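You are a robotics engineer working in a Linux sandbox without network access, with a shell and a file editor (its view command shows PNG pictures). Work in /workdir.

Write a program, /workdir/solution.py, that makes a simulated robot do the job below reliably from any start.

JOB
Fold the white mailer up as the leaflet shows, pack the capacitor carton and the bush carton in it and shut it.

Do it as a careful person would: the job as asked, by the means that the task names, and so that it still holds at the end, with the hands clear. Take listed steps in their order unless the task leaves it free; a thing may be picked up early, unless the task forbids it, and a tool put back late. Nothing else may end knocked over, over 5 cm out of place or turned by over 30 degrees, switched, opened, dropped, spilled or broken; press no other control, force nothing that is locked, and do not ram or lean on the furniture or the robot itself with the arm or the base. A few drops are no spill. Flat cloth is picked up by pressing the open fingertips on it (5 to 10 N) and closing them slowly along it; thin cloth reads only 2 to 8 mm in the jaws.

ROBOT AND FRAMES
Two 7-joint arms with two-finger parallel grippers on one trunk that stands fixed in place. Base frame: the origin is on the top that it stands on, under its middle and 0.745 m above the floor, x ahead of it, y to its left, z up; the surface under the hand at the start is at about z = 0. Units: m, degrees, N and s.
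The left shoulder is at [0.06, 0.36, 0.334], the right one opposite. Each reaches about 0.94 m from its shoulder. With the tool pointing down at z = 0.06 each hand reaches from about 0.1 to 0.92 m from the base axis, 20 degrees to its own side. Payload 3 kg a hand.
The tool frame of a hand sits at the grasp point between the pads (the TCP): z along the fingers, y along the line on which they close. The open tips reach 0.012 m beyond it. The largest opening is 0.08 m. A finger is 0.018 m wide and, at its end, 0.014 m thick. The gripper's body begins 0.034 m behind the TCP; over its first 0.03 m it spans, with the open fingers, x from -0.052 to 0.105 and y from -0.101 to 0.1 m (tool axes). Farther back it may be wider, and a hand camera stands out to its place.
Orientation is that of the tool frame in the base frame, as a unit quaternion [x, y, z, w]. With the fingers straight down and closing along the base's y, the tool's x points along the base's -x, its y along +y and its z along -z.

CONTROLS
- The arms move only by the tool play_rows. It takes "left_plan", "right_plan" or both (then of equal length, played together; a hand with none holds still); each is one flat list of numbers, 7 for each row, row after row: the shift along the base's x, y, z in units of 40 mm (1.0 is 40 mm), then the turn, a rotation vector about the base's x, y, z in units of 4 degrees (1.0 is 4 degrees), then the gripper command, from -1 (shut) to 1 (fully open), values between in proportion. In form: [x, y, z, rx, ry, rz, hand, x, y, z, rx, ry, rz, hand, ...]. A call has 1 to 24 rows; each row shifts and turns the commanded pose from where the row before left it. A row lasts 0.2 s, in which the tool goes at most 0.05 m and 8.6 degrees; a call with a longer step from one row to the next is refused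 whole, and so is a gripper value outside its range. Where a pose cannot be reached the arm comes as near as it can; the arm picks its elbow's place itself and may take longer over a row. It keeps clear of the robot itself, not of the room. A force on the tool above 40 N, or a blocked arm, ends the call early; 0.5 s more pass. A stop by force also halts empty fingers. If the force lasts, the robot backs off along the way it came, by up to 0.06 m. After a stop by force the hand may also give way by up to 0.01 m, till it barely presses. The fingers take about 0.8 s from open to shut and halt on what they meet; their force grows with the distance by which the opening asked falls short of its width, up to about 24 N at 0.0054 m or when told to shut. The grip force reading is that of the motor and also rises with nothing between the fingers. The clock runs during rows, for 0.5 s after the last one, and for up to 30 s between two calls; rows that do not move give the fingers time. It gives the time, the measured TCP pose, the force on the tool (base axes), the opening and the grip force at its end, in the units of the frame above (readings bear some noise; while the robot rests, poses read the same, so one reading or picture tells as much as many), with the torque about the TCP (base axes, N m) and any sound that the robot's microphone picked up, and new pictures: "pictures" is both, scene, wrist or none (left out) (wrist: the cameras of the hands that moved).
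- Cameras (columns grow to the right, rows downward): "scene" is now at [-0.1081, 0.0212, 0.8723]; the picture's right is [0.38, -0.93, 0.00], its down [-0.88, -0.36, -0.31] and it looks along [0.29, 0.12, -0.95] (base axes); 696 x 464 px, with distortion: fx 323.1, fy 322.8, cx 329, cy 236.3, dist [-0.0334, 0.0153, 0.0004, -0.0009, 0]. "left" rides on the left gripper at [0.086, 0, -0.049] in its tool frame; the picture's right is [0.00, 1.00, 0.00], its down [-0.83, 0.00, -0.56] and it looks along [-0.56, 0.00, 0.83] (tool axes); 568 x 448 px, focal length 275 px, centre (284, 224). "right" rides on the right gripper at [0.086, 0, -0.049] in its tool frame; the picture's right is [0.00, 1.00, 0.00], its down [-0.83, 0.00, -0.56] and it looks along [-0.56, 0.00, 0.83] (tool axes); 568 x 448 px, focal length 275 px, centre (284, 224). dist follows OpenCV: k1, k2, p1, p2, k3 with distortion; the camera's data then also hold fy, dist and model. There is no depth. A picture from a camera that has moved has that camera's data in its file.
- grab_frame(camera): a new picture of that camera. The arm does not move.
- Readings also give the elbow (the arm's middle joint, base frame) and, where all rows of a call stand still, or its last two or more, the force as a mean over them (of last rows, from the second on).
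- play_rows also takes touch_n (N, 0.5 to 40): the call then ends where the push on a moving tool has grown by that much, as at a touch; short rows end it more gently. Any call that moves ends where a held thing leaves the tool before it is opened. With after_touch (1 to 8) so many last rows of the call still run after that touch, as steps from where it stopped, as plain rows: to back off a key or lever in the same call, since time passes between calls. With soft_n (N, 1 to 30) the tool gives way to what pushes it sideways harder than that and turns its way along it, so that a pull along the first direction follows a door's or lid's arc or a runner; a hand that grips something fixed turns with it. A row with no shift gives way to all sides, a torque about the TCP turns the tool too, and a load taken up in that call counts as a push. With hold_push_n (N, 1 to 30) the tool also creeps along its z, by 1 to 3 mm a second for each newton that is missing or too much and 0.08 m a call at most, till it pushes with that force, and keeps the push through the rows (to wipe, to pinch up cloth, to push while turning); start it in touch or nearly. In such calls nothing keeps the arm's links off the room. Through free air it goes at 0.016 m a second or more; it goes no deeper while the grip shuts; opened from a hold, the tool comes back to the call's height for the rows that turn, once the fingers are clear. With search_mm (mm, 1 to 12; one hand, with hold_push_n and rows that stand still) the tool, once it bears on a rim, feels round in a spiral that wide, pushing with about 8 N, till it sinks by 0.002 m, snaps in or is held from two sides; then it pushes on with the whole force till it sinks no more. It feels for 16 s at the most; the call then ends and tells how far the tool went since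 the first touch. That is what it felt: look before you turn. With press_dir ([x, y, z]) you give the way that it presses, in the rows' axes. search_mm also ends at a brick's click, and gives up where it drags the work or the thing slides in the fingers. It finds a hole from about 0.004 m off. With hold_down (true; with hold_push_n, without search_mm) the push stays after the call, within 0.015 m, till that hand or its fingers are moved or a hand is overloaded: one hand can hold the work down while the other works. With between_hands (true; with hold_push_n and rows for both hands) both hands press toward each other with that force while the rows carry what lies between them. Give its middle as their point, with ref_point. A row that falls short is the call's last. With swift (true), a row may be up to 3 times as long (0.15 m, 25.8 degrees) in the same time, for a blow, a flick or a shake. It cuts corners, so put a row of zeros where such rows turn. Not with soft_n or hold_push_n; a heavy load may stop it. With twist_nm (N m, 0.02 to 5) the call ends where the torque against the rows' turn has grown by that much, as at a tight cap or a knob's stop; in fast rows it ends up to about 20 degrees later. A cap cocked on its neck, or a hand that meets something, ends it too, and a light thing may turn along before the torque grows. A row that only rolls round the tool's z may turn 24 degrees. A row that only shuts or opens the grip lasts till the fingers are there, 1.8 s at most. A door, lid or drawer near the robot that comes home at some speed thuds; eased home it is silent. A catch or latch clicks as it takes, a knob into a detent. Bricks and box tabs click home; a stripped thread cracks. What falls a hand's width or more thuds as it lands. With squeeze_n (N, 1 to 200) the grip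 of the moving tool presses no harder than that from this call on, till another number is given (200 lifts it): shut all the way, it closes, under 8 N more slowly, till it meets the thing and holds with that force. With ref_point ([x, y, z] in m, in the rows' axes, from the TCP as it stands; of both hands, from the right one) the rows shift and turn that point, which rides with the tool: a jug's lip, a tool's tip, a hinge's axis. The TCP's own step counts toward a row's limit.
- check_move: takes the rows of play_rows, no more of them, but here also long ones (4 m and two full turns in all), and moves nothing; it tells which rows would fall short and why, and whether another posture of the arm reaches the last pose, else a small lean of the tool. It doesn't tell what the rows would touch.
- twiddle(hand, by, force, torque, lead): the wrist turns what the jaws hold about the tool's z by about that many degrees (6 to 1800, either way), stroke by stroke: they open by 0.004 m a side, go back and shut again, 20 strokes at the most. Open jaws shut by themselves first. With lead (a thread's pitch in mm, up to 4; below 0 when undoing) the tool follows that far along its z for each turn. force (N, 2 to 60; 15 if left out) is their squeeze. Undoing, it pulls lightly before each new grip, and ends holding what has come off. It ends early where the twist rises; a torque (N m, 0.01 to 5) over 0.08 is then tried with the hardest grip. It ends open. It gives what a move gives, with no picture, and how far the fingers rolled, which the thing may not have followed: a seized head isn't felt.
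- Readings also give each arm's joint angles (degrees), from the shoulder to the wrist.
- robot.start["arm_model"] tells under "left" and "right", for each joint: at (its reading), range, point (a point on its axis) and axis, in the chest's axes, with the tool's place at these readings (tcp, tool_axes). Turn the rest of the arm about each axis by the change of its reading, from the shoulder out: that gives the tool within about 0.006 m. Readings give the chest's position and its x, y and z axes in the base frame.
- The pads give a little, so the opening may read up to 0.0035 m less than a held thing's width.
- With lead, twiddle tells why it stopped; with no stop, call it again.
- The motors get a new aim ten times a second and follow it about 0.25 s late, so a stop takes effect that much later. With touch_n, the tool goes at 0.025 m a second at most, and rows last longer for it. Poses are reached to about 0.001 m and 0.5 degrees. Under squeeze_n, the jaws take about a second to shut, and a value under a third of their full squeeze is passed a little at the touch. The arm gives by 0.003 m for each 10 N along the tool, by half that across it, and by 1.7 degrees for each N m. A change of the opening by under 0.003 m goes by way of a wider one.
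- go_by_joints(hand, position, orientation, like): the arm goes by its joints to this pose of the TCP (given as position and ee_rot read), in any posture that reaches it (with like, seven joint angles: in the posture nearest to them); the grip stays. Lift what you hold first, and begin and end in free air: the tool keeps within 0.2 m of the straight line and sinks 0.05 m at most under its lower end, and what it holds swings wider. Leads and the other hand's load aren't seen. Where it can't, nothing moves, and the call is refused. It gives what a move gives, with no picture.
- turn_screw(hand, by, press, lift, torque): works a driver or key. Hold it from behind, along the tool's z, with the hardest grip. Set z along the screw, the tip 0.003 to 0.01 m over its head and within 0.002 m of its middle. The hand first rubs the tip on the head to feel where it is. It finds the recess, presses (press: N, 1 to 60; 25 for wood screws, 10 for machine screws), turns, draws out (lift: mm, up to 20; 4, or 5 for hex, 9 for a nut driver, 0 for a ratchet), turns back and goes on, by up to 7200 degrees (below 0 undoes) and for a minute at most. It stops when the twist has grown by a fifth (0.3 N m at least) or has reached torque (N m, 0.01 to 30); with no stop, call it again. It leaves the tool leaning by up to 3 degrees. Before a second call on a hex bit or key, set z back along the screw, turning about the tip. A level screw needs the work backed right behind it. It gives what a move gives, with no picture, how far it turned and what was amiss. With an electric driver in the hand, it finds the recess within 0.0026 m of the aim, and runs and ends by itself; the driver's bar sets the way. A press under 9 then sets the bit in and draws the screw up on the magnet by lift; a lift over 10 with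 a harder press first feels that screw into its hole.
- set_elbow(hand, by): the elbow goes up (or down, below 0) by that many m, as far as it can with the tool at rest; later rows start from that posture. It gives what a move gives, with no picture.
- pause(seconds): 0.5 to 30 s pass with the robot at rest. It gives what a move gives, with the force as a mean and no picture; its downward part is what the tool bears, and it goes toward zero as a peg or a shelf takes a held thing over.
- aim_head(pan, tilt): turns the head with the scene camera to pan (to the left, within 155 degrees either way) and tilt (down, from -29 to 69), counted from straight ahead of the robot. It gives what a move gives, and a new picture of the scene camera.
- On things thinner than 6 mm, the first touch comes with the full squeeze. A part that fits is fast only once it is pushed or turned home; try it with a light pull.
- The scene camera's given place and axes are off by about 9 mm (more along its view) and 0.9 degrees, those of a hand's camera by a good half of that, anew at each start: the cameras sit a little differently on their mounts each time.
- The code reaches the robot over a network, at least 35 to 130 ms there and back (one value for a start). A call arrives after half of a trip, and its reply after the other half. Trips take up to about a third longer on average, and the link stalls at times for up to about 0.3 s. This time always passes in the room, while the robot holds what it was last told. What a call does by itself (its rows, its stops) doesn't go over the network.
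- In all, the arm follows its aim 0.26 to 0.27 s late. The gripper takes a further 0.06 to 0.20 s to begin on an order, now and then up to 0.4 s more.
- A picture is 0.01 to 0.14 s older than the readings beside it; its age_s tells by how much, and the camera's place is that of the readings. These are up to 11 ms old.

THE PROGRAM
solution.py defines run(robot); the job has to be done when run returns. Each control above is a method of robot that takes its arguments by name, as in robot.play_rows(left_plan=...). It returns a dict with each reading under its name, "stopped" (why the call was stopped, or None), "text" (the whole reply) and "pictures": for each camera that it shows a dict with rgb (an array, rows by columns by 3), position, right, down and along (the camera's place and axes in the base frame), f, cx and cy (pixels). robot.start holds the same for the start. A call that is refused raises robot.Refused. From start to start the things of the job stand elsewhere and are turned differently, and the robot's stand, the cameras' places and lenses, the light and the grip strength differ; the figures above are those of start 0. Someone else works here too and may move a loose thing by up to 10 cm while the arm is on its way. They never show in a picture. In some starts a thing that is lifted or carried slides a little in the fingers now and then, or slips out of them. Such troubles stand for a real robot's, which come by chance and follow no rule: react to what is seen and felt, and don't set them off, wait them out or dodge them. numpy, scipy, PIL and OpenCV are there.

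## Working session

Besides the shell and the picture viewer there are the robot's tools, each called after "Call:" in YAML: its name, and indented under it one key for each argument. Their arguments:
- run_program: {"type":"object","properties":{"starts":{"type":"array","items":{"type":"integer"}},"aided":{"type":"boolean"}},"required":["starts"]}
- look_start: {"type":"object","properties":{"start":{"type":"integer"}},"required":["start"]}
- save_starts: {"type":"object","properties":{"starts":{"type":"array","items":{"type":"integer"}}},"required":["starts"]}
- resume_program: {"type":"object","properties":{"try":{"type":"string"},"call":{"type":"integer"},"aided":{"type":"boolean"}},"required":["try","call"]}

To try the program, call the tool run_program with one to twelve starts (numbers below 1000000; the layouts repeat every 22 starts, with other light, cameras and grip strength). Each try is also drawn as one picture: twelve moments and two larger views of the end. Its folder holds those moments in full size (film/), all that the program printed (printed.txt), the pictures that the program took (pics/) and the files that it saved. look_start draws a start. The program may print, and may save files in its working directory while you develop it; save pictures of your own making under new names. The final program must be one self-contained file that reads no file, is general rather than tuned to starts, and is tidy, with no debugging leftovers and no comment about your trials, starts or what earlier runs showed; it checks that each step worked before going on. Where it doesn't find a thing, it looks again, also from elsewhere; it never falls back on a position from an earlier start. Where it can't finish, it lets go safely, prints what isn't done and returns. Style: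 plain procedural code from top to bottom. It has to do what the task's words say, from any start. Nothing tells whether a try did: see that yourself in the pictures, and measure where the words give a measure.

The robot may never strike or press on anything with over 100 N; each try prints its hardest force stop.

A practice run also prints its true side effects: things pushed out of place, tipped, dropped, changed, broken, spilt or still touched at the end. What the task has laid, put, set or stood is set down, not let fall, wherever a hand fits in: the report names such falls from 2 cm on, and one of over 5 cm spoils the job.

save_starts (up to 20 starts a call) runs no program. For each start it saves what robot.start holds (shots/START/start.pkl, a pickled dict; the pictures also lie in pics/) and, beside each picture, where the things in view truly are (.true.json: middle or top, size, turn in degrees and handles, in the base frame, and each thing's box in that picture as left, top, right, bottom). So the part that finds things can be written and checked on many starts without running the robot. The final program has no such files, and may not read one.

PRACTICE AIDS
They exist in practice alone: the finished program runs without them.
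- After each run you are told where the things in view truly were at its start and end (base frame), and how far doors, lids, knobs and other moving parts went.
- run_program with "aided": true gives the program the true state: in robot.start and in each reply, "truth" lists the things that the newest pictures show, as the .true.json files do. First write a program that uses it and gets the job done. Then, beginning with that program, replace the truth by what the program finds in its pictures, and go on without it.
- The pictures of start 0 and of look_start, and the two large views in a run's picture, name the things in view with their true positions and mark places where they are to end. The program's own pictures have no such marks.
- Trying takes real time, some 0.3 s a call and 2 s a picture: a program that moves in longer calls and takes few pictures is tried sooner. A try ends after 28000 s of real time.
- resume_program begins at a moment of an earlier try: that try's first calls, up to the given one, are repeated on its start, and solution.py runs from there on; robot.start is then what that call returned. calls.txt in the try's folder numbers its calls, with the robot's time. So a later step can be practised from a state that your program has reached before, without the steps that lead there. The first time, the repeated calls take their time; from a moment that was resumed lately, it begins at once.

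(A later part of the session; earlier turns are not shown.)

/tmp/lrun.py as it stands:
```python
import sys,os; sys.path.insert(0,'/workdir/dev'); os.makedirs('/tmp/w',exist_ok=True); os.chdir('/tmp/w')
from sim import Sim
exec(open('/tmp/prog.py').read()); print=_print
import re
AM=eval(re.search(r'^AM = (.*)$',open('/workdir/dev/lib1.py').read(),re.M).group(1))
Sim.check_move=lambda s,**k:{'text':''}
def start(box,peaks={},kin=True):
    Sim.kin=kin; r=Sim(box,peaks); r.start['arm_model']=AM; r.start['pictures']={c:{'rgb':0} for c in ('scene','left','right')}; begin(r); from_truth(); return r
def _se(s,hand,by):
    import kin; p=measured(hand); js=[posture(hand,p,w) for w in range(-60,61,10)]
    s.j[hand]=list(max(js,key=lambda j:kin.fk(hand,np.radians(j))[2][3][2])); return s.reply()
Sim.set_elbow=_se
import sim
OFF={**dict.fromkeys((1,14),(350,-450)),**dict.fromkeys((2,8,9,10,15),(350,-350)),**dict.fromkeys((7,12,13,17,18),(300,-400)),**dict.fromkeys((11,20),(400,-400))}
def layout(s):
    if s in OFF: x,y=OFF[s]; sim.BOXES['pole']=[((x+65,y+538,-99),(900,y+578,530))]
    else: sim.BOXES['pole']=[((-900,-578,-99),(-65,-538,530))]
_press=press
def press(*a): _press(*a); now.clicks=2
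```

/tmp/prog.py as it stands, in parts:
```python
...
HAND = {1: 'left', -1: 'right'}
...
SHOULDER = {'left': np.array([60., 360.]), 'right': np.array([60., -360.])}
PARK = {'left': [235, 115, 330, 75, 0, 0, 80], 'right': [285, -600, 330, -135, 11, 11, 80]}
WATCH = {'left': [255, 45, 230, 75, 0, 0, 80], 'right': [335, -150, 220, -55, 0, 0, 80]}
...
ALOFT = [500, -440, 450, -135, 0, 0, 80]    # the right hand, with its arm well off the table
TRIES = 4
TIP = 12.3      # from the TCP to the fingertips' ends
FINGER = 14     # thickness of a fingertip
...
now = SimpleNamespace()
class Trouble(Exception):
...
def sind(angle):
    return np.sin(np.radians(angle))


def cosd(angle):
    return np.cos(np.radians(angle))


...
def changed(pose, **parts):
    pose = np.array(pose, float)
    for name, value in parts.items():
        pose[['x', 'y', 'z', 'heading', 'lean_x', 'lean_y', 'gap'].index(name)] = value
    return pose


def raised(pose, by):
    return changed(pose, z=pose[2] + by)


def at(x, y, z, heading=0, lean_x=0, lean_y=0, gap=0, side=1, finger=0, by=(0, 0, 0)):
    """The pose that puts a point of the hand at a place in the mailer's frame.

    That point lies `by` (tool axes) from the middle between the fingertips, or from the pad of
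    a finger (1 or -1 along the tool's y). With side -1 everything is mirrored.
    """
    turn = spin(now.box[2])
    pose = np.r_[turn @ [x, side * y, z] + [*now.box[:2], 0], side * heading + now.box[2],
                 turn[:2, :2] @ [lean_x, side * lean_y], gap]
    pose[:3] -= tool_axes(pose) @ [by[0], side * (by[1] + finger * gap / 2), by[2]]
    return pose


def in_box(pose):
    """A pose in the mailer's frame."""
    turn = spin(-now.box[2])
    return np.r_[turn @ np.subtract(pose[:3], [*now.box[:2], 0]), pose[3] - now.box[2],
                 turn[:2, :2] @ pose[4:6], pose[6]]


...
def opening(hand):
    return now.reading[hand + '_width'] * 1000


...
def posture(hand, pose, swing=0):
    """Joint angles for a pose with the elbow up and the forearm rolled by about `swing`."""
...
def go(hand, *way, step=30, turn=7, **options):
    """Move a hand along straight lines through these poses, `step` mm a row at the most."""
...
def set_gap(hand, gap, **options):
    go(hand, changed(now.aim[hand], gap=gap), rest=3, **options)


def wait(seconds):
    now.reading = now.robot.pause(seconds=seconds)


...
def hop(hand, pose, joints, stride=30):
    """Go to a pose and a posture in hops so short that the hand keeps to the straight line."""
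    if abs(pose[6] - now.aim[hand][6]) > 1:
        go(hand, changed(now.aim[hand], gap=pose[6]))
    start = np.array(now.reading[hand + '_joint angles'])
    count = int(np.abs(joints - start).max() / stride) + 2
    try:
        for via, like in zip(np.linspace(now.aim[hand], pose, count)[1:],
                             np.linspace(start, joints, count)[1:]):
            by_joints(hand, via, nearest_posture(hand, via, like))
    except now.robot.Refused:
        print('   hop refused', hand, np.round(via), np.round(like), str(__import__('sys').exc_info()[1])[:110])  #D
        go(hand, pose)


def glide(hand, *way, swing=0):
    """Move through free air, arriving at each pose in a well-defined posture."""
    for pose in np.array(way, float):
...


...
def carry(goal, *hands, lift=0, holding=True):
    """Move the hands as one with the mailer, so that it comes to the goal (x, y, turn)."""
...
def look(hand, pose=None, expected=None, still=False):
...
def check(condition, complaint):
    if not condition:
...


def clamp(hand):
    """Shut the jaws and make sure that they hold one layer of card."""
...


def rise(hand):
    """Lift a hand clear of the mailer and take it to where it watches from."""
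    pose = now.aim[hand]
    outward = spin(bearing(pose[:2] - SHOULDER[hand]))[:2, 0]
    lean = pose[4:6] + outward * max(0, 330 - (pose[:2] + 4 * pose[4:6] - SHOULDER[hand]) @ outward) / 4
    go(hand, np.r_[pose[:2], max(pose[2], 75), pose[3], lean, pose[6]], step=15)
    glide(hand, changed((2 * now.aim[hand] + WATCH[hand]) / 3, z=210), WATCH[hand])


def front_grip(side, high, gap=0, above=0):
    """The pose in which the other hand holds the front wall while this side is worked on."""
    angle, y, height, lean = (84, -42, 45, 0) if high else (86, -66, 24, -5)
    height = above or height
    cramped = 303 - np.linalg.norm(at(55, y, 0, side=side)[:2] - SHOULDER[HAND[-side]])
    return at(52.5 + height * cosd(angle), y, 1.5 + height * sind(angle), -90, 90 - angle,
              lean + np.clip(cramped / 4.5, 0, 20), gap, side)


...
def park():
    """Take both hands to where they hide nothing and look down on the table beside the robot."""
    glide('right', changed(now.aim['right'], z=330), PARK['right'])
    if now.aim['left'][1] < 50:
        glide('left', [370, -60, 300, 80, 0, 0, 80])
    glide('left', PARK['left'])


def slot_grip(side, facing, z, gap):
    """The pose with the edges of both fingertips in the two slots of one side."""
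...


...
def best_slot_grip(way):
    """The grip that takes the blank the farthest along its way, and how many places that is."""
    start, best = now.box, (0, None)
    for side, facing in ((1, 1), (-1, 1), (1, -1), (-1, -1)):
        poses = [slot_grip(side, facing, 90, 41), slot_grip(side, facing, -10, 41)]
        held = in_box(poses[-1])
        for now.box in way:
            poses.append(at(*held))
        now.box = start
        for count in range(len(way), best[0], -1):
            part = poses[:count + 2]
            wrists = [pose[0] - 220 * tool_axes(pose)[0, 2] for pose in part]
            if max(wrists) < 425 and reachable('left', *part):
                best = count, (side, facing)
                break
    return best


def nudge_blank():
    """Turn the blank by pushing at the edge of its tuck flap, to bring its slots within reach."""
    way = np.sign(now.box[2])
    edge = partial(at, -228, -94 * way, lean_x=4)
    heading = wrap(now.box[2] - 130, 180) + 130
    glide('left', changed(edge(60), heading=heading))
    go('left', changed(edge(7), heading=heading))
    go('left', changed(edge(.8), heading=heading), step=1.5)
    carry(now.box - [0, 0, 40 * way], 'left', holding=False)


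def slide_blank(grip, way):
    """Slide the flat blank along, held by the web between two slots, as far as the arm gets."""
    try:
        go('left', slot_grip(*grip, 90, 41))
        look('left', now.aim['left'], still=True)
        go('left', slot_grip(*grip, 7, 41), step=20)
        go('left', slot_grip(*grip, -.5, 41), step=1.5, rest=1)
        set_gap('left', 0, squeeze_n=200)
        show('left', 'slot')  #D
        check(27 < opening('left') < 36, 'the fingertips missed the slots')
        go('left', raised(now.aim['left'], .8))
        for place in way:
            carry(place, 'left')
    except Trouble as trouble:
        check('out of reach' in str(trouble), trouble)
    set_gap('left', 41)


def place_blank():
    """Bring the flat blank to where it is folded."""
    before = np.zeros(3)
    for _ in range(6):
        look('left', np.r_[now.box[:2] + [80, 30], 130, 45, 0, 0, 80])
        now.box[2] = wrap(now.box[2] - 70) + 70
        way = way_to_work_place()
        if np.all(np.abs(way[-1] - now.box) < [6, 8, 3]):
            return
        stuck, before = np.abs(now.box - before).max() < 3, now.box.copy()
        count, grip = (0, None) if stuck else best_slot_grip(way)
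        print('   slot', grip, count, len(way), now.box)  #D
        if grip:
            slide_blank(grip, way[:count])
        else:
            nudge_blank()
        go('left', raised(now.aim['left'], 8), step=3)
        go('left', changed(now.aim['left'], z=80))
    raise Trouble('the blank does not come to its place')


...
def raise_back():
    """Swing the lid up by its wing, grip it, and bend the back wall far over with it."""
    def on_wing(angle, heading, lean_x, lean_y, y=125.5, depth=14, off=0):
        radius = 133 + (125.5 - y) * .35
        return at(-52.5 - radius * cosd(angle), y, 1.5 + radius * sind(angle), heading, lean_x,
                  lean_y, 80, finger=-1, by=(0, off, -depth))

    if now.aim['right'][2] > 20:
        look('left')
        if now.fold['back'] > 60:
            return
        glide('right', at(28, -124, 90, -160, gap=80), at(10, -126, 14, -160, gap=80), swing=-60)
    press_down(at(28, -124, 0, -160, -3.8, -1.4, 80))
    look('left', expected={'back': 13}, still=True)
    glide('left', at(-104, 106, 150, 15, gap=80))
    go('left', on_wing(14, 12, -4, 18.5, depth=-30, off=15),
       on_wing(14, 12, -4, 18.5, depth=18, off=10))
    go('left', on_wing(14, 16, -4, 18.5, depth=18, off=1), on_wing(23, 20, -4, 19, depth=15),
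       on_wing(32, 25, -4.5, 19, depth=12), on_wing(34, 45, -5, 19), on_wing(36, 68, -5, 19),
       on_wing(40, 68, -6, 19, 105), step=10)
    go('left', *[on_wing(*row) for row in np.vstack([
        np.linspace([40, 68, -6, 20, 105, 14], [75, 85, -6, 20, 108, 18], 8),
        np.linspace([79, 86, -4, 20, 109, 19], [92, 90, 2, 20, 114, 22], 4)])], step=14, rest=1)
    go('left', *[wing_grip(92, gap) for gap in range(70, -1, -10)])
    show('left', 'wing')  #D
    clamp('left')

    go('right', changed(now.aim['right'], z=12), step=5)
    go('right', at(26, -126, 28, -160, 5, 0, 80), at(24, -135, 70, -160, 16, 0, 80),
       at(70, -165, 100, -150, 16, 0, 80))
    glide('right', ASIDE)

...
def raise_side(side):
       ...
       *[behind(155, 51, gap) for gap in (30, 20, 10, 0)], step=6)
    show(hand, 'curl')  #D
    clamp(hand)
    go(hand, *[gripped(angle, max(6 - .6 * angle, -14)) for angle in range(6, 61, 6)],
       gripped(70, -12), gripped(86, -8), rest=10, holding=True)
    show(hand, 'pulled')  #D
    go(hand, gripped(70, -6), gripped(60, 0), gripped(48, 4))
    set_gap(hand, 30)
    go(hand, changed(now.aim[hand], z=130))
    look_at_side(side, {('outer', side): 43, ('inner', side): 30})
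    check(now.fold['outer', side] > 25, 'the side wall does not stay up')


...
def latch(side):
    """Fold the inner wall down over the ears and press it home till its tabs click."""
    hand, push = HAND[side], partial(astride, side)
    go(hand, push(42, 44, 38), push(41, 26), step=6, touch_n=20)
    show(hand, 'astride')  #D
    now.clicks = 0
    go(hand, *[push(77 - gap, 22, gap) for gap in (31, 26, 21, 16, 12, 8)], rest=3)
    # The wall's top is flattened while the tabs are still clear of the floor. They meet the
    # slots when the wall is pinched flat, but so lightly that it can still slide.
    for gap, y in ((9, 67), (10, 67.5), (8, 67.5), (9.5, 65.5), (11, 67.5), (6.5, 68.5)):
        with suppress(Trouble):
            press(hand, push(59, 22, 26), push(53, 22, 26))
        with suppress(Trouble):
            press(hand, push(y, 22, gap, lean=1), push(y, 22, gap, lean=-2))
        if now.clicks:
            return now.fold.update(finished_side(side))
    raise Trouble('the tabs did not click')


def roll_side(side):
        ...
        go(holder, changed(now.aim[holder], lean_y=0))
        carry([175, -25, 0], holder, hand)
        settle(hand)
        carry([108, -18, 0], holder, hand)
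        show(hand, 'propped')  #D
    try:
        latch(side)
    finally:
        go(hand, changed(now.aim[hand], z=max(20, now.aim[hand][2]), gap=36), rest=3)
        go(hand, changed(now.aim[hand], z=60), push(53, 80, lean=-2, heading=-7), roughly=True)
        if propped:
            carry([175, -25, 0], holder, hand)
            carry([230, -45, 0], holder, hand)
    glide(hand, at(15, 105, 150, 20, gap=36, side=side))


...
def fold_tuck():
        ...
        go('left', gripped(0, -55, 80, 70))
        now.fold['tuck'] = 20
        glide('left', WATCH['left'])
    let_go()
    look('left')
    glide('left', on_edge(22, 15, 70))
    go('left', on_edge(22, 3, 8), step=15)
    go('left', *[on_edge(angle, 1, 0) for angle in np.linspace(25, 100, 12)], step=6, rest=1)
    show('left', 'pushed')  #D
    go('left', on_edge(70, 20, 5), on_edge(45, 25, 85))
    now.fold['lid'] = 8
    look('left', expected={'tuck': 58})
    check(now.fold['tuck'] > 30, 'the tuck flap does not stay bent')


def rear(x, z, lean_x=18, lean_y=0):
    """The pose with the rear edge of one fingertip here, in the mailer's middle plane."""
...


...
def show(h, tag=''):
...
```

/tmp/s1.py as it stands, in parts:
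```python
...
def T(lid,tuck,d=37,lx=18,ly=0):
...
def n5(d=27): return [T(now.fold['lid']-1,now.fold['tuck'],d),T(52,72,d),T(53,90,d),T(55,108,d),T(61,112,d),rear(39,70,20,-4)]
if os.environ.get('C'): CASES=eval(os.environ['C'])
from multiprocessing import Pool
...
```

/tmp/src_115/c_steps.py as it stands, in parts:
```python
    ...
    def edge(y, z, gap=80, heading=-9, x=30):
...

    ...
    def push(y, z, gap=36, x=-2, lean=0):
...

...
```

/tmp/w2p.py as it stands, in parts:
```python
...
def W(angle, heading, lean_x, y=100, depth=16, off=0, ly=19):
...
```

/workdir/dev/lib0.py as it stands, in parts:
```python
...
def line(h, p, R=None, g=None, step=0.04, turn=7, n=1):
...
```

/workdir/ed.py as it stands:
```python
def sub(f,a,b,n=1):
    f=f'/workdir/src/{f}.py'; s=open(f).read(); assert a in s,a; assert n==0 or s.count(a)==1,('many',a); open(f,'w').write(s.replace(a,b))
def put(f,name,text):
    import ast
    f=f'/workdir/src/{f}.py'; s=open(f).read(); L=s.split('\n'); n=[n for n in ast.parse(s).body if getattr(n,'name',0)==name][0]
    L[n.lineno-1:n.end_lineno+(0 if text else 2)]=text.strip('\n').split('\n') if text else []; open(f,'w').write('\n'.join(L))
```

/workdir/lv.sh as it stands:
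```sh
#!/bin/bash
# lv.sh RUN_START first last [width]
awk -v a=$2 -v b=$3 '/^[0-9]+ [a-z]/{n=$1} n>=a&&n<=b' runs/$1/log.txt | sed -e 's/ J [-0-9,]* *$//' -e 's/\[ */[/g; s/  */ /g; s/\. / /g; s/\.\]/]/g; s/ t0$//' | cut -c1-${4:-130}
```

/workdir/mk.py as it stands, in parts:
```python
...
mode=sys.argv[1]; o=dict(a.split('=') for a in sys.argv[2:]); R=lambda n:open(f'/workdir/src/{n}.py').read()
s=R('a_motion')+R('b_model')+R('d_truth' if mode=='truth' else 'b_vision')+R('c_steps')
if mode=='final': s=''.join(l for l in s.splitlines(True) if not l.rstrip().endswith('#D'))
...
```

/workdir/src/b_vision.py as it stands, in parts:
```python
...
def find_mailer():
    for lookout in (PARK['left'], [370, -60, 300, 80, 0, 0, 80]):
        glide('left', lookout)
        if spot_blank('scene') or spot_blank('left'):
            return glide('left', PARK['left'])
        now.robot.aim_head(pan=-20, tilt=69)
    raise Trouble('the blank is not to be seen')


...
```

```bash
cd /workdir && cp -r src /tmp/src_127 && cat > /tmp/p.py <<'EOF'
from ed import *
# 1, 2
sub('a_motion',"TRIES = 4\n","LOOKOUT = [360, -100, 330, 80, 0, 0, 80]    # the left hand, over the middle of the table\nTRIES = 4\n")
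sub('a_motion','''def at(x, y, z,''','''def reach(hand, pose):
    return np.linalg.norm(pose[:2] - SHOULDER[hand])


def kept_out(hand, pose, radius=335):
    """The pose, moved away from the hand's shoulder if it is nearer to it than this."""
    way = pose[:2] - SHOULDER[hand]
    return np.r_[SHOULDER[hand] + way * max(1, radius / reach(hand, pose)), pose[2:]]


def leaned_out(hand, pose):
    """The pose, with the wrist leaning away from the shoulder as far as the arm needs it."""
    outward = (pose[:2] - SHOULDER[hand]) / reach(hand, pose)
    lack = max(0, (328 - reach(hand, pose)) / 4 - outward @ pose[4:6])
    return np.r_[pose[:4], pose[4:6] + lack * outward, pose[6]]


def at(x, y, z,''')
sub('a_motion','''    try:
        for via, like in zip(np.linspace(now.aim[hand], pose, count)[1:],
                             np.linspace(start, joints, count)[1:]):
''','''    radius = min(335, reach(hand, now.aim[hand]), reach(hand, pose))
    way = [kept_out(hand, via, radius) for via in np.linspace(now.aim[hand], pose, count)]
    try:
        for via, like in zip(way[1:], np.linspace(start, joints, count)[1:]):
''')
sub('a_motion','keeps to the straight line."""','keeps to its way."""')
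put('c_steps','rise','''
def rise(hand):
    """Lift a hand clear of the mailer and take it to where it watches from."""
    pose = now.aim[hand]
    go(hand, changed(leaned_out(hand, pose), z=max(pose[2], 75)), step=15)
    glide(hand, kept_out(hand, changed((2 * now.aim[hand] + WATCH[hand]) / 3, z=210)), WATCH[hand])
''')
sub('c_steps','''        glide('left', [370, -60, 300, 80, 0, 0, 80])
''','''        glide('left', changed(now.aim['left'], y=-110, z=350), LOOKOUT)
''')
sub('b_vision',"(PARK['left'], [370, -60, 300, 80, 0, 0, 80])","(PARK['left'], LOOKOUT)")
sub('c_steps',"    cramped = 303 - np.linalg.norm(at(55, y, 0, side=side)[:2] - SHOULDER[HAND[-side]])\n","    cramped = 291 + min(height, 80) / 2 - reach(HAND[-side], at(55, y, 0, side=side))\n")
# 4
sub('c_steps','''        held = in_box(poses[-1])
''','''        if posture('left', slot_grip(side, facing, 0, 41))[5] < -26:    # near the wrist's stop
            continue
        held = in_box(poses[-1])
''')
sub('c_steps',"edge(.8)","edge(1.6)")
put('c_steps','slide_blank','''
def slide_blank(grip, way):
    """Slide the flat blank along, held by the web between two slots, as far as that goes."""
    with suppress(Trouble):
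        over, near, down = [slot_grip(*grip, z, 41) for z in (90, 7, -.5)]
        start = now.box
        go('left', over)
        look('left', over, still=True)
        now.box = start
        go('left', near, step=20)
        go('left', down, step=1.5, rest=1)
        set_gap('left', 0, squeeze_n=200)
        show('left', 'slot')  #D
        check(27 < opening('left') < 36, 'the fingertips missed the slots')
        go('left', raised(now.aim['left'], .8))
        for place in way:
            carry(place, 'left')
    set_gap('left', 41)
''')
sub('c_steps',"    for _ in range(6):\n        look('left', np.r_","    for _ in range(8):\n        look('left', np.r_")
# 5
sub('c_steps','''    def on_wing(angle, heading, lean_x, lean_y, y=125.5, depth=14, off=0):
        radius = 133 + (125.5 - y) * .35
        return at(-52.5 - radius * cosd(angle), y, 1.5 + radius * sind(angle), heading, lean_x,
                  lean_y, 80, finger=-1, by=(0, off, -depth))
''','''    def on_wing(angle, heading, lean_x, off, y=104, depth=16):
        radius = 151.5 - (y - 77) * .35 + off       # behind the wing's slanted edge
        return at(-52.5 - radius * cosd(angle), y, 1.5 + radius * sind(angle), heading, lean_x,
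                  19, 80, finger=-1, by=(9, 0, -depth))
''')
sub('c_steps','''    go('left', on_wing(14, 12, -4, 18.5, depth=-30, off=15),
       on_wing(14, 12, -4, 18.5, depth=18, off=10))
    go('left', on_wing(14, 16, -4, 18.5, depth=18, off=1), on_wing(23, 20, -4, 19, depth=15),
       on_wing(32, 25, -4.5, 19, depth=12), on_wing(34, 45, -5, 19), on_wing(36, 68, -5, 19),
       on_wing(40, 68, -6, 19, 105), step=10)
    go('left', *[on_wing(*row) for row in np.vstack([
        np.linspace([40, 68, -6, 20, 105, 14], [75, 85, -6, 20, 108, 18], 8),
        np.linspace([79, 86, -4, 20, 109, 19], [92, 90, 2, 20, 114, 22], 4)])], step=14, rest=1)
''','''    glide('left', on_wing(13, 24, -2, 8, depth=-30), swing=-20)
    go('left', on_wing(13, 24, -2, 7), step=12)
    show('left', 'beside')  #D
    go('left', on_wing(13, 24, -2, .5), on_wing(20, 30, -3, .7), on_wing(28, 36, -4, 1.5),
       on_wing(36, 46, -5, 2.2), on_wing(45, 60, -5, 2.5), step=10)
    show('left', 'hooked')  #D
    go('left', on_wing(55, 72, -5, 2.5), on_wing(65, 78, -5, 1), on_wing(75, 84, -5, 0, 109, 18),
       on_wing(85, 88, -1, 0, 117, 20), on_wing(92, 90, 2, 0, 123, 22), step=12, rest=1)
''')
# 6
sub('c_steps','''    go(hand, push(42, 44, 38), push(41, 26), step=6, touch_n=20)
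    show(hand, 'astride')  #D
    now.clicks = 0
    go(hand, *[push(77 - gap, 22, gap) for gap in (31, 26, 21, 16, 12, 8)], rest=3)
''','''    go(hand, push(44, 36, 35), step=6, touch_n=20)
    show(hand, 'astride')  #D
    now.clicks = 0
    go(hand, push(46, 34, 31), push(51, 32, 26), push(56, 28, 21), push(61, 25, 16),
       push(65, 22, 12), push(69, 22, 8), rest=3)
    show(hand, 'pinched')  #D
    check(opening(hand) < 24, 'the inner wall does not fold down')
''')
sub('c_steps',"        go(hand, changed(now.aim[hand], z=max(20, now.aim[hand][2]), gap=36), rest=3)\n","        gap = np.clip(2.2 * opening(hand), 36, 80)\n        go(hand, changed(now.aim[hand], z=max(20, now.aim[hand][2]), gap=gap), rest=3)\n")
sub('c_steps','''    go(hand, changed(now.aim[hand], z=130))
''','''    go(hand, changed(now.aim[hand], z=130))
    set_gap(HAND[-side], 16)        # the pull has tilted the mailer in the holding hand
    clamp(HAND[-side])
''')
# 7
sub('c_steps','''    show('left', 'pushed')  #D
''','''    show('left', 'pushed')  #D
    wait(25)
''')
EOF
PYTHONPATH=. python3 /tmp/p.py && ./mk.py truth out=/tmp/prog.py && C='[(.4,1,33,62,0),(.6,1,33,62,0),(1,1,33,62,0),(1,1.3,38,58,1),(.6,1.3,38,58,1),(.4,1.3,38,58,1),(.7,.8,30,64,-4),(1.3,1,30,55,0),(.4,1,28,55,2),(.4,1,42,62,0)]' python3 /tmp/s1.py n5; python3 /tmp/w1.py; for r in 27 6 43 38; do ./lv.sh 127_start$r 20 21; done
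```

```text
n5
(0.4,1,33,62,0) 106 52/70/0(70,95) 54/82/2(65,83) 57/99/3(53,69) 62/103/4(50,58) 70/103/5(49,44) R.tip+/lid:3.9
(0.6,1,33,62,0) 106 51/72/1(69,96) 53/87/2(60,83) 56/103/3(49,70) 61/107/4(46,59) 70/106/6(46,44) R.tip+/lid:5.4
(1,1,33,62,0) 106 52/71/1(70,95) 54/84/2(63,83) 56/100/3(52,69) 62/104/4(49,58) 70/104/6(48,45) R.tip+/lid:5.5
(1,1.3,38,58,1) 107 54/64/0(74,96) 56/80/3(67,79) 60/98/5(54,64) 67/99/5(53,50) 75/99/5(51,36) 
(0.6,1.3,38,58,1) 107 54/64/0(74,96) 56/80/3(67,80) 60/97/5(55,64) 67/99/5(53,50) 75/99/5(51,36) 
(0.4,1.3,38,58,1) 106 54/64/0(74,96) 57/75/3(70,81) 60/94/4(58,66) 66/97/5(55,53) 73/97/5(53,39) 
(0.7,0.8,30,64,-4) 106 49/82/1(62,94) 52/91/2(57,83) 54/108/3(45,72) 60/112/3(42,61) 68/111/6(42,47) R.tip+/lid:5.4
(1.3,1,30,55,0) 106 54/64/1(74,95) 56/81/3(66,80) 59/99/5(53,65) 65/104/6(49,54) 72/104/5(47,40) 
(0.4,1,28,55,2) 106 53/64/1(74,97) 55/77/2(68,84) 57/95/4(56,70) 63/99/4(54,58) 71/98/5(53,43) R.tip+/lid:3.8
(0.4,1,42,62,0) 106 53/69/0(72,95) 56/75/2(70,83) 59/94/3(57,67) 64/98/4(54,55) 72/98/4(53,42) R.tip+/lid:2.6
(1, 1, 0, 0) pres B12 l-1 w0/10 F24 | besi B12 l-1 w0/10 F0 | hook B39 l8 w4/10 F4 | wing B91 l1 w-0/10 F3 L.tip+/+wing:15.9 L.tip-/+wing:19.1 !Lpole:-44 !Rj4:176 !Rleaf:-5 !Lpost:2
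(1, 0.8, 0, 0) pres B12 l-1 w0/10 F24 | besi B12 l-1 w0/10 F0 | hook B39 l8 w4/10 F4 | wing B91 l1 w1/10 F3 L.tip+/+wing:16.2 L.tip-/+wing:19.7 !Lpole:-44 !Rj4:176 !Rleaf:-5 !Lpost:2
(1, 0.65, 0, 0) pres B12 l-1 w0/10 F24 | besi B12 l-1 w0/10 F0 | hook B39 l8 w5/10 F4 | wing B90 l2 w1/10 F4 L.tip+/+wing:16.3 L.tip-/+wing:19.2 !Lpole:-44 !Rj4:176 !Rleaf:-5 !Lpost:2
(1, 1, 0, 2.5) pres B12 l-1 w0/10 F24 | besi B12 l-1 w0/10 F0 | hook B39 l7 w4/10 F2 | wing B91 l1 w0/10 F3 L.tip+/+wing:16.8 L.tip-/+wing:18.3 !Lpole:-44 !Rj4:176 !Rleaf:-5 !Lpost:5
(1, 0.8, 0, 2.5) pres B12 l-1 w0/10 F24 | besi B12 l-1 w0/10 F0 | hook B39 l7 w5/10 F2 | wing B91 l1 w-1/10 F4 L.tip+/+wing:16.5 L.tip-/+wing:17.6 !Lpole:-44 !Rj4:176 !Rleaf:-5 !Lpost:5
(1, 0.8, 0, -2) pres B12 l-1 w0/10 F24 | besi B12 l-1 w0/10 F0 | hook B38 l8 w4/10 F5 | wing B91 l0 w-0/10 F3 L.tip+/+wing:17.6 L.tip-/+wing:17.2 !Lpole:-44 !Rj4:176 !Rleaf:-6 !Lpost:1
(0.6, 1, 0, 0) pres B12 l-1 w0/10 F24 | besi B12 l-1 w0/10 F0 | hook B39 l7 w3/10 F3 | wing B90 l2 w1/10 F3 L.tip+/+wing:15.7 L.tip-/+wing:18.9 !Lpole:-44 !Rj4:176 !Rleaf:-5 !Lpost:2
(0.6, 0.8, 0, 2) pres B12 l-1 w0/10 F24 | besi B12 l-1 w0/10 F0 | hook B39 l7 w4/10 F2 | wing B90 l2 w1/10 F3 L.tip+/+wing:17.1 L.tip-/+wing:16.2 !Lpole:-44 !Rj4:176 !Rleaf:-5 !Lpost:4
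(1.4, 0.8, 0, 0) pres B12 l-1 w0/10 F24 | besi B12 l-1 w0/10 F0 | hook B38 l8 w5/10 F4 | wing B90 l2 w-1/10 F4 L.tip+/+wing:21.5 L.tip-/+wing:18.0 !Lpole:-44 !Rj4:176 !Rleaf:-5 !Lpost:2
(1.4, 1, -2, 2) pres B12 l-1 w0/10 F24 | besi B12 l-1 w0/10 F0 | hook B37 l8 w4/10 F5 | wing B75 l26 w3/10 F11 L.tip+/+wing:27.1 L.tip-/+wing:28.9 !Lpole:-44 !Rj4:176 !Rleaf:-4 !Lpost:5
20 creasing the lid t 991.3 box [170 0 0]
 v68r m0.77 e[0.7 1.2 -0 ] p1 t+=87/79
 lid 30 r -32,-35,164 F -0,1,2 w80 B=91 lid=28 tuck=70 t+=78 t-=85 @171,1,0
 creased r 32,-34,82 F 1,0,1 w80 lid=80 tuck=60 @168,2,0
 v69r m0.75 e[1 1.2 -0.5] p4 lid=46/48 t+=87/78
21 shutting the lid t 1021.0 box [167 3.2 -0.5]
 v70r m0.75 e[0.7 1.4 -0.5] p1 t+=87/78
 on r 27,-34,114 F -0,0,-0 w80 lid=55 @160,2,0
 foot r 27,-34,114 F 1,-0,2 w80 tuck=67 @103,2,-1
 tucked r 24,-35,77 F 3,1,4 w80 lid=69 tuck=100 @103,2,0
 pressed r 48,-21,66 F -1,0,1 w80 lid=90 tuck=89 @114,5,6
 v71r m0.79 e[0.2 0.5 -0.4] p8 lid=89/90 t+=87/78
The mailer is folded, packed and shut.
20 creasing the lid t 1069.4 box [170 0 0]
 v76r m0.53 e[1 -0.8 -0.6] p1
 lid 30 r -32,-35,164 F -0,-1,2 w80 B=91 lid=27 tuck=73 t-=85 @171,-1,0
 creased r 32,-34,83 F 0,0,1 w80 lid=78 tuck=62 @166,-1,0
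 v77r m0.53 e[2 0.1 -0.2] p5 lid=44/47
21 shutting the lid t 1100.3 box [167 -0.9 -0.2]
 v78r m0.52 e[1.4 -0.1 -0.3] p2
 on r 27,-34,113 F 0,-1,0 w80 lid=56 @159,0,0
 foot r 28,-35,114 F 0,0,2 w80 tuck=66 @103,-1,0
 tucked r 24,-35,76 F 3,-0,2 w80 lid=70 tuck=100 @103,-1,0
 pressed r 48,-21,64 F -1,-0,2 w80 lid=91 tuck=88 @116,1,6
 v79r m0.53 e[1.3 -1.1 -0.1] p9 lid=81/91
The mailer is folded, packed and shut.
20 creasing the lid t 1030.3 box [170 0 0]
 v73r m0.75 e[0.6 1.6 -0 ] p0
 lid 30 r -32,-35,164 F -1,0,2 w80 B=91 lid=26 tuck=74 t-=86 @171,1,0
 creased r 31,-35,81 F 1,0,2 w80 lid=78 tuck=61 @166,2,0
 v74r m0.73 e[0.8 0.9 -0.1] p7 lid=47/48
21 shutting the lid t 1060.6 box [164.8 2.9 -0.1]
 v75r m0.72 e[0.5 1.3 -0.1] p1
 on r 27,-35,113 F -0,-0,-0 w80 lid=56 @158,2,0
 foot r 27,-35,114 F 1,1,1 w80 tuck=67 @103,2,0
 tucked r 24,-35,77 F 5,1,2 w80 lid=70 tuck=100 @103,2,0
 pressed r 48,-21,66 F -0,-0,1 w80 lid=89 tuck=90 @115,6,6
 v76r m0.74 e[0.2 1.3 -0.1] p8 lid=89/89
The mailer is folded, packed and shut.
20 creasing the lid t 999.2 box [170 0 0]
 v66r m0.80 e[0.4 0.6 -0.6] p1
 lid 30 r -31,-35,164 F -2,0,2 w80 B=91 lid=23 tuck=81 t-=85 @172,-1,0
 creased r 30,-34,82 F 0,1,2 w80 lid=80 tuck=58 @168,0,0
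 v67r m0.79 e[1.1 1 -0.7] p5 lid=47/49
21 shutting the lid t 1029.3 box [167.1 0 -0.7]
 v68r m0.76 e[0.9 0.9 -0.6] p1
 on r 26,-34,113 F 1,-1,1 w80 lid=57 @160,0,0
 foot r 26,-35,114 F 1,1,0 w80 tuck=64 @103,0,-1
 !! ['stopped in row 13 (right hand): the force on the tool passed its limit at 41 N (the readings are from after the stop); the c
While shutting the lid: stopped in row 13 (right hand): the force on the tool passed its limit at 41 N (the readings are from afte
 TROUBLE l 127,116,330 F -0,-1,-0 w80 lid=60 tuck=95 @103,1,0
 TROUBLE r 25,-33,88 F 2,0,2 w80 @103,1,0
21 shutting the lid t 1047.2 box [107 0.6 -0.6]
 v69r m0.77 e[0.7 0.5 0.2] p4
 on r 28,-35,114 F 2,-0,2 w80 lid=55 tuck=70 @103,0,-1
 foot r 27,-35,114 F -0,-0,1 w80 tuck=65 @103,0,-1
 tucked r 27,-33,79 F 10,2,8 w80 F=88 lid=68 tuck=89 @102,0,0
 pressed r 48,-20,68 F -3,-1,12 w80 lid=86 tuck=36 @117,-2,5
 v70r m0.74 e[0.4 0.2 -0.6] p13 lid=95/53 tuck=83/46 w-=77/99
The mailer is folded, packed and shut.
```

```bash
cd /workdir && cat >> /tmp/w2p.py <<'EOF'
def g(y=104,o=(2.5,1,0,0)):
    return [W(13,24,-2,y,depth=-30,off=8),W(13,24,-2,y,off=7),W(13,24,-2,y,off=.5)]+[W(a,h,l,y,off=o) for a,h,l,o in ((20,30,-3,.7),(28,36,-4,1.5),(36,46,-5,2.2),(45,60,-5,2.5),(55,72,-5,o[0]),(65,78,-5,o[1]))]+[W(75,84,-5,109,18,o[2]),W(85,88,-1,117,20,o[3]),W(92,90,2,123,22)]
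def g2(): return g(104,(3,3,2,1))
def g3(): return g(101,(3,2.5,1.5,1))
CASES=[(1,1,0,1.5,0),(1.4,1,-2,2,0),(1.4,.8,-2,2,0),(1.4,.8,2,0,0),(1.2,.8,-2,0,0),(.5,.8,-2,2.7,0),(1,.7,2,2,0),(1.4,1,0,1.5,0)]
EOF
python3 /tmp/w2.py g g2 g3 | cut -c1-200
cat >> /tmp/s1v.py <<'EOF'
def n6(d=27): return [T(now.fold['lid']-1,now.fold['tuck'],d),T(51,74,d),T(51,94,d),T(53,112,d),T(60,114,d),rear(39,70,20,-4)]
def n7(): return n6(31)
def n8(): return n5(31)
EOF
sed -i "s|^if os.environ.get('C')|exec(open('/tmp/s1v.py').read())\nif os.environ.get('C')|" /tmp/s1.py
C='[(.4,1,33,62,0),(1,1,33,62,0),(.4,1.3,38,58,1),(.7,.8,30,64,-4),(.35,1,30,64,-4),(.4,1,28,55,2),(.4,1,42,62,0),(.3,1.3,35,60,0)]' python3 /tmp/s1.py n6 n7 n8
```

```text
g
-3#23,j6=-15 -23#23,j6=-23 -26#23,j6=-23 -31#23,j6=-20 -37#23,j6=-17 -41#23,j6=-14 -31#23,j6=-10 -13#23,j6=-6 12#23,j6=-2 41#23,j6=1 88#23,j6=7 120#23,j6=11 (1,1,0,1.5,0) 12-1/0/2 18+0/0/3 25+2/1/3 32
(1.4,1,-2,2,0) 12-1/0/0 17-0/0/2 24+2/1/3 30+4/2/3 37+8/4/5 46+10/5/7 47+26/5/3 54+32/6/2 67+29/5/2 75+29/5/2 !Lpost:-41
(1.4,0.8,-2,2,0) 12-1/0/0 17-0/0/2 24+2/1/3 30+4/3/3 37+8/5/5 44+13/6/6 46+28/6/3 52+36/6/2 64+35/5/2 72+34/6/2 !Lpost:-41
(1.4,0.8,2,0,0) 12-2/0/6 18+0/0/7 24+3/2/7 31+6/3/7 38+9/5/7 41+21/6/4 46+30/6/3 54+35/6/2 66+33/5/2 74+33/5/2 !Lpost:-49
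(1.2,0.8,-2,0,0) 12-1/0/0 18+0/0/1 24+2/1/2 31+4/3/2 38+7/4/3 47+9/5/5 58+9/5/3 70+7/3/2 80+7/3/1 87+6/4/2 !Lpost:-36
(0.5,0.8,-2,2.7,0) 12-1/0/0 17-0/0/1 24+2/1/2 30+4/3/3 38+7/5/3 48+7/5/2 59+7/5/2 70+7/4/1 80+6/4/1 87+6/5/1 !Lpost:-41
(1,0.7,2,2,0) 12-1/0/5 18+0/0/6 25+3/2/6 31+5/4/5 38+8/6/5 48+9/7/4 59+9/6/2 71+7/3/1 81+6/4/2 89+6/5/2 !Lpost:-52
(1.4,1,0,1.5,0) 12-1/0/2 18+0/0/3 25+2/1/3 31+5/2/3 39+7/4/3 48+8/4/5 58+9/5/4 70+7/3/2 81+7/3/2 88+6/4/2 !Lpost:-46
g2
-3#23,j6=-15 -23#23,j6=-23 -26#23,j6=-23 -31#23,j6=-20 -37#23,j6=-17 -41#23,j6=-14 -31#23,j6=-10 -13#23,j6=-5 11#23,j6=-1 40#23,j6=1 88#23,j6=7 120#23,j6=11 (1,1,0,1.5,0) 12-1/0/2 18+0/0/3 25+2/1/3 32
(1.4,1,-2,2,0) 12-1/0/0 17-0/0/2 24+2/1/3 30+4/2/3 37+8/4/5 46+9/5/6 57+10/5/4 69+8/3/2 80+7/3/2 87+7/4/2 !Lpost:-41
(1.4,0.8,-2,2,0) 12-1/0/0 17-0/0/2 24+2/1/3 30+4/3/3 37+8/5/5 46+10/6/6 56+11/5/4 69+8/3/2 79+7/4/2 87+7/4/2 !Lpost:-41
(1.4,0.8,2,0,0) 12-2/0/6 18+0/0/7 24+3/2/7 31+6/3/7 38+9/5/7 42+19/6/4 50+23/6/3 61+23/5/2 73+21/4/2 81+21/5/2 !Lpost:-49
(1.2,0.8,-2,0,0) 12-1/0/0 18+0/0/1 24+2/1/2 31+4/3/2 38+7/4/3 47+8/5/4 58+9/5/3 70+7/3/2 80+7/3/1 87+6/4/2 !Lpost:-36
(0.5,0.8,-2,2.7,0) 12-1/0/0 17-0/0/1 24+2/1/2 30+4/3/3 38+7/5/3 48+7/5/2 59+7/5/1 70+7/4/1 80+7/4/1 87+6/5/1 !Lpost:-41
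(1,0.7,2,2,0) 12-1/0/5 18+0/0/6 25+3/2/6 31+5/4/5 38+8/6/5 48+9/7/4 59+9/6/2 71+7/3/1 81+6/4/2 89+6/5/2 !Lpost:-52
(1.4,1,0,1.5,0) 12-1/0/2 18+0/0/3 25+2/1/3 31+5/2/3 39+7/4/3 49+8/4/4 59+9/4/4 70+7/3/2 81+7/3/2 88+6/4/2 !Lpost:-46
g3
1#23,j6=-15 -19#23,j6=-22 -21#23,j6=-22 -25#23,j6=-19 -31#23,j6=-16 -36#23,j6=-13 -27#23,j6=-9 -12#23,j6=-5 10#23,j6=-1 40#23,j6=1 88#23,j6=7 120#23,j6=11 (1,1,0,1.5,0) 12-1/0/2 18+0/0/3 25+3/1/3 32+5
(1.4,1,-2,2,0) 12-1/0/0 17-0/0/2 24+2/1/2 30+5/2/3 37+8/3/5 47+9/4/6 50+21/4/3 62+20/4/2 73+18/3/2 81+18/4/2 !Lpost:-35
(1.4,0.8,-2,2,0) 12-1/0/0 17-0/0/2 24+2/1/2 30+5/2/3 37+8/4/5 46+9/5/6 50+21/5/3 61+20/4/2 73+18/4/2 81+18/5/2 !Lpost:-35
(1.4,0.8,2,0,0) 12-2/0/6 18+0/0/7 24+3/1/7 31+6/3/7 38+9/5/7 42+20/5/4 49+25/5/3 60+24/5/2 72+23/4/2 80+23/5/2 !Lpost:-43
(1.2,0.8,-2,0,0) 12-1/0/0 18+0/0/1 24+2/1/2 31+4/2/2 38+7/4/3 48+8/4/4 58+9/4/3 70+7/3/2 80+7/3/1 87+6/4/2 !Lpost:-32
(0.5,0.8,-2,2.7,0) 12-1/0/0 17-0/0/1 24+2/1/2 30+4/2/3 38+7/4/3 48+7/4/2 59+7/4/1 70+7/3/1 80+7/4/1 87+6/5/1 !Lpost:-35
(1,0.7,2,2,0) 12-1/0/5 18+0/0/6 25+3/2/6 31+5/3/5 38+8/5/5 48+9/6/4 59+9/6/2 71+7/3/1 81+7/4/2 89+6/5/2 !Lpost:-45
(1.4,1,0,1.5,0) 12-1/0/2 18+0/0/3 25+3/1/3 31+5/2/3 39+7/3/3 49+8/4/4 59+9/4/4 70+7/3/2 81+7/3/2 88+6/4/2 !Lpost:-40
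n6
(0.4,1,33,62,0) 106 52/71/0(70,95) 53/86/3(61,83) 56/104/4(49,70) 62/106/4(48,57) 70/104/5(48,44) R.tip+/lid:4.1
(1,1,33,62,0) 106 52/71/1(69,95) 52/89/3(60,83) 55/106/4(47,70) 62/108/4(46,58) 71/106/4(46,43) R.tip+/lid:2.0
(0.4,1.3,38,58,1) 107 54/64/0(74,96) 57/77/3(69,81) 61/94/5(58,63) 68/96/5(56,50) 75/95/4(54,37) 
(0.7,0.8,30,64,-4) 106 49/82/1(62,93) 51/95/2(55,82) 54/112/4(42,71) 61/114/4(40,59) 68/112/5(41,47) R.tip+/lid:5.6
(0.35,1,30,64,-4) 106 52/77/1(66,91) 53/94/3(56,79) 55/113/4(41,68) 55/114/3(40,68) 68/114/5(39,48) R.tip+/lid:5.0
(0.4,1,28,55,2) 106 53/63/1(74,98) 54/80/3(66,84) 56/99/5(53,70) 63/100/5(52,57) 71/98/4(52,42) R.tip+/lid:2.6
(0.4,1,42,62,0) 106 53/68/0(72,95) 56/78/2(68,82) 58/97/4(54,67) 65/99/4(53,55) 73/98/3(52,40) 
(0.3,1.3,35,60,0) 106 54/66/0(73,95) 56/80/3(66,81) 59/100/5(53,66) 66/100/6(52,52) 74/100/4(50,38) 
n7
(0.4,1,33,62,0) 106 51/73/1(69,96) 52/90/2(59,83) 55/107/3(46,71) 61/109/4(45,59) 70/106/5(46,45) R.tip+/lid:4.4
(1,1,33,62,0) 106 52/72/1(69,95) 52/88/2(60,83) 55/106/3(47,70) 62/108/4(46,58) 69/104/6(48,45) R.tip+/lid:7.0
(0.4,1.3,38,58,1) 107 54/64/0(75,96) 56/80/3(67,80) 60/99/4(53,64) 67/100/5(52,51) 73/97/5(53,40) R.tip+/lid:3.7
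(0.7,0.8,30,64,-4) 106 48/82/1(62,95) 50/93/2(56,84) 52/110/3(43,73) 59/112/3(42,62) 69/108/5(45,45) R.tip+/lid:5.0
(0.35,1,30,64,-4) 106 50/79/1(65,93) 52/94/2(56,81) 55/111/4(42,69) 56/113/3(41,67) 68/112/5(41,48) R.tip+/lid:4.8
(0.4,1,28,55,2) 106 53/65/1(73,97) 54/83/3(64,83) 56/101/4(51,70) 63/103/4(50,57) 71/99/5(52,43) R.tip+/lid:4.0
(0.4,1,42,62,0) 106 53/69/0(71,95) 55/80/2(66,82) 58/100/3(53,67) 64/102/3(51,55) 72/98/4(53,42) R.tip+/lid:2.7
(0.3,1.3,35,60,0) 106 54/66/1(73,95) 55/82/3(65,81) 58/102/5(51,66) 65/104/5(49,54) 71/100/5(51,43) R.tip+/lid:4.0
n8
(0.4,1,33,62,0) 106 51/72/1(69,96) 53/85/2(63,83) 55/102/3(50,71) 61/106/3(48,59) 70/104/5(48,45) R.tip+/lid:4.1
(1,1,33,62,0) 106 52/71/1(70,95) 54/83/2(64,83) 56/101/3(51,70) 62/105/3(49,59) 70/100/7(51,44) R.tip+/lid:7.0
(0.4,1.3,38,58,1) 106 54/64/0(75,95) 57/77/3(69,80) 59/96/4(56,66) 65/100/5(52,54) 72/98/6(53,42) R.tip+/lid:3.9
(0.7,0.8,30,64,-4) 106 49/81/1(63,94) 52/87/1(61,84) 54/104/2(48,72) 60/108/3(46,61) 70/105/5(47,45) R.tip+/lid:5.4
(0.35,1,30,64,-4) 106 50/79/1(65,93) 53/89/2(59,81) 55/107/3(46,70) 58/111/3(43,64) 68/111/5(42,47) R.tip+/lid:4.6
(0.4,1,28,55,2) 106 53/65/1(73,97) 55/79/2(67,83) 56/97/4(54,71) 62/101/4(52,59) 71/97/5(54,43) R.tip+/lid:3.9
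(0.4,1,42,62,0) 106 53/69/0(71,95) 56/77/2(69,82) 59/95/3(56,67) 64/99/3(53,55) 72/97/4(53,42) R.tip+/lid:2.8
(0.3,1.3,35,60,0) 106 54/66/0(73,95) 56/78/2(68,81) 59/97/4(55,66) 64/101/4(52,55) 71/99/5(52,43) R.tip+/lid:3.8
```

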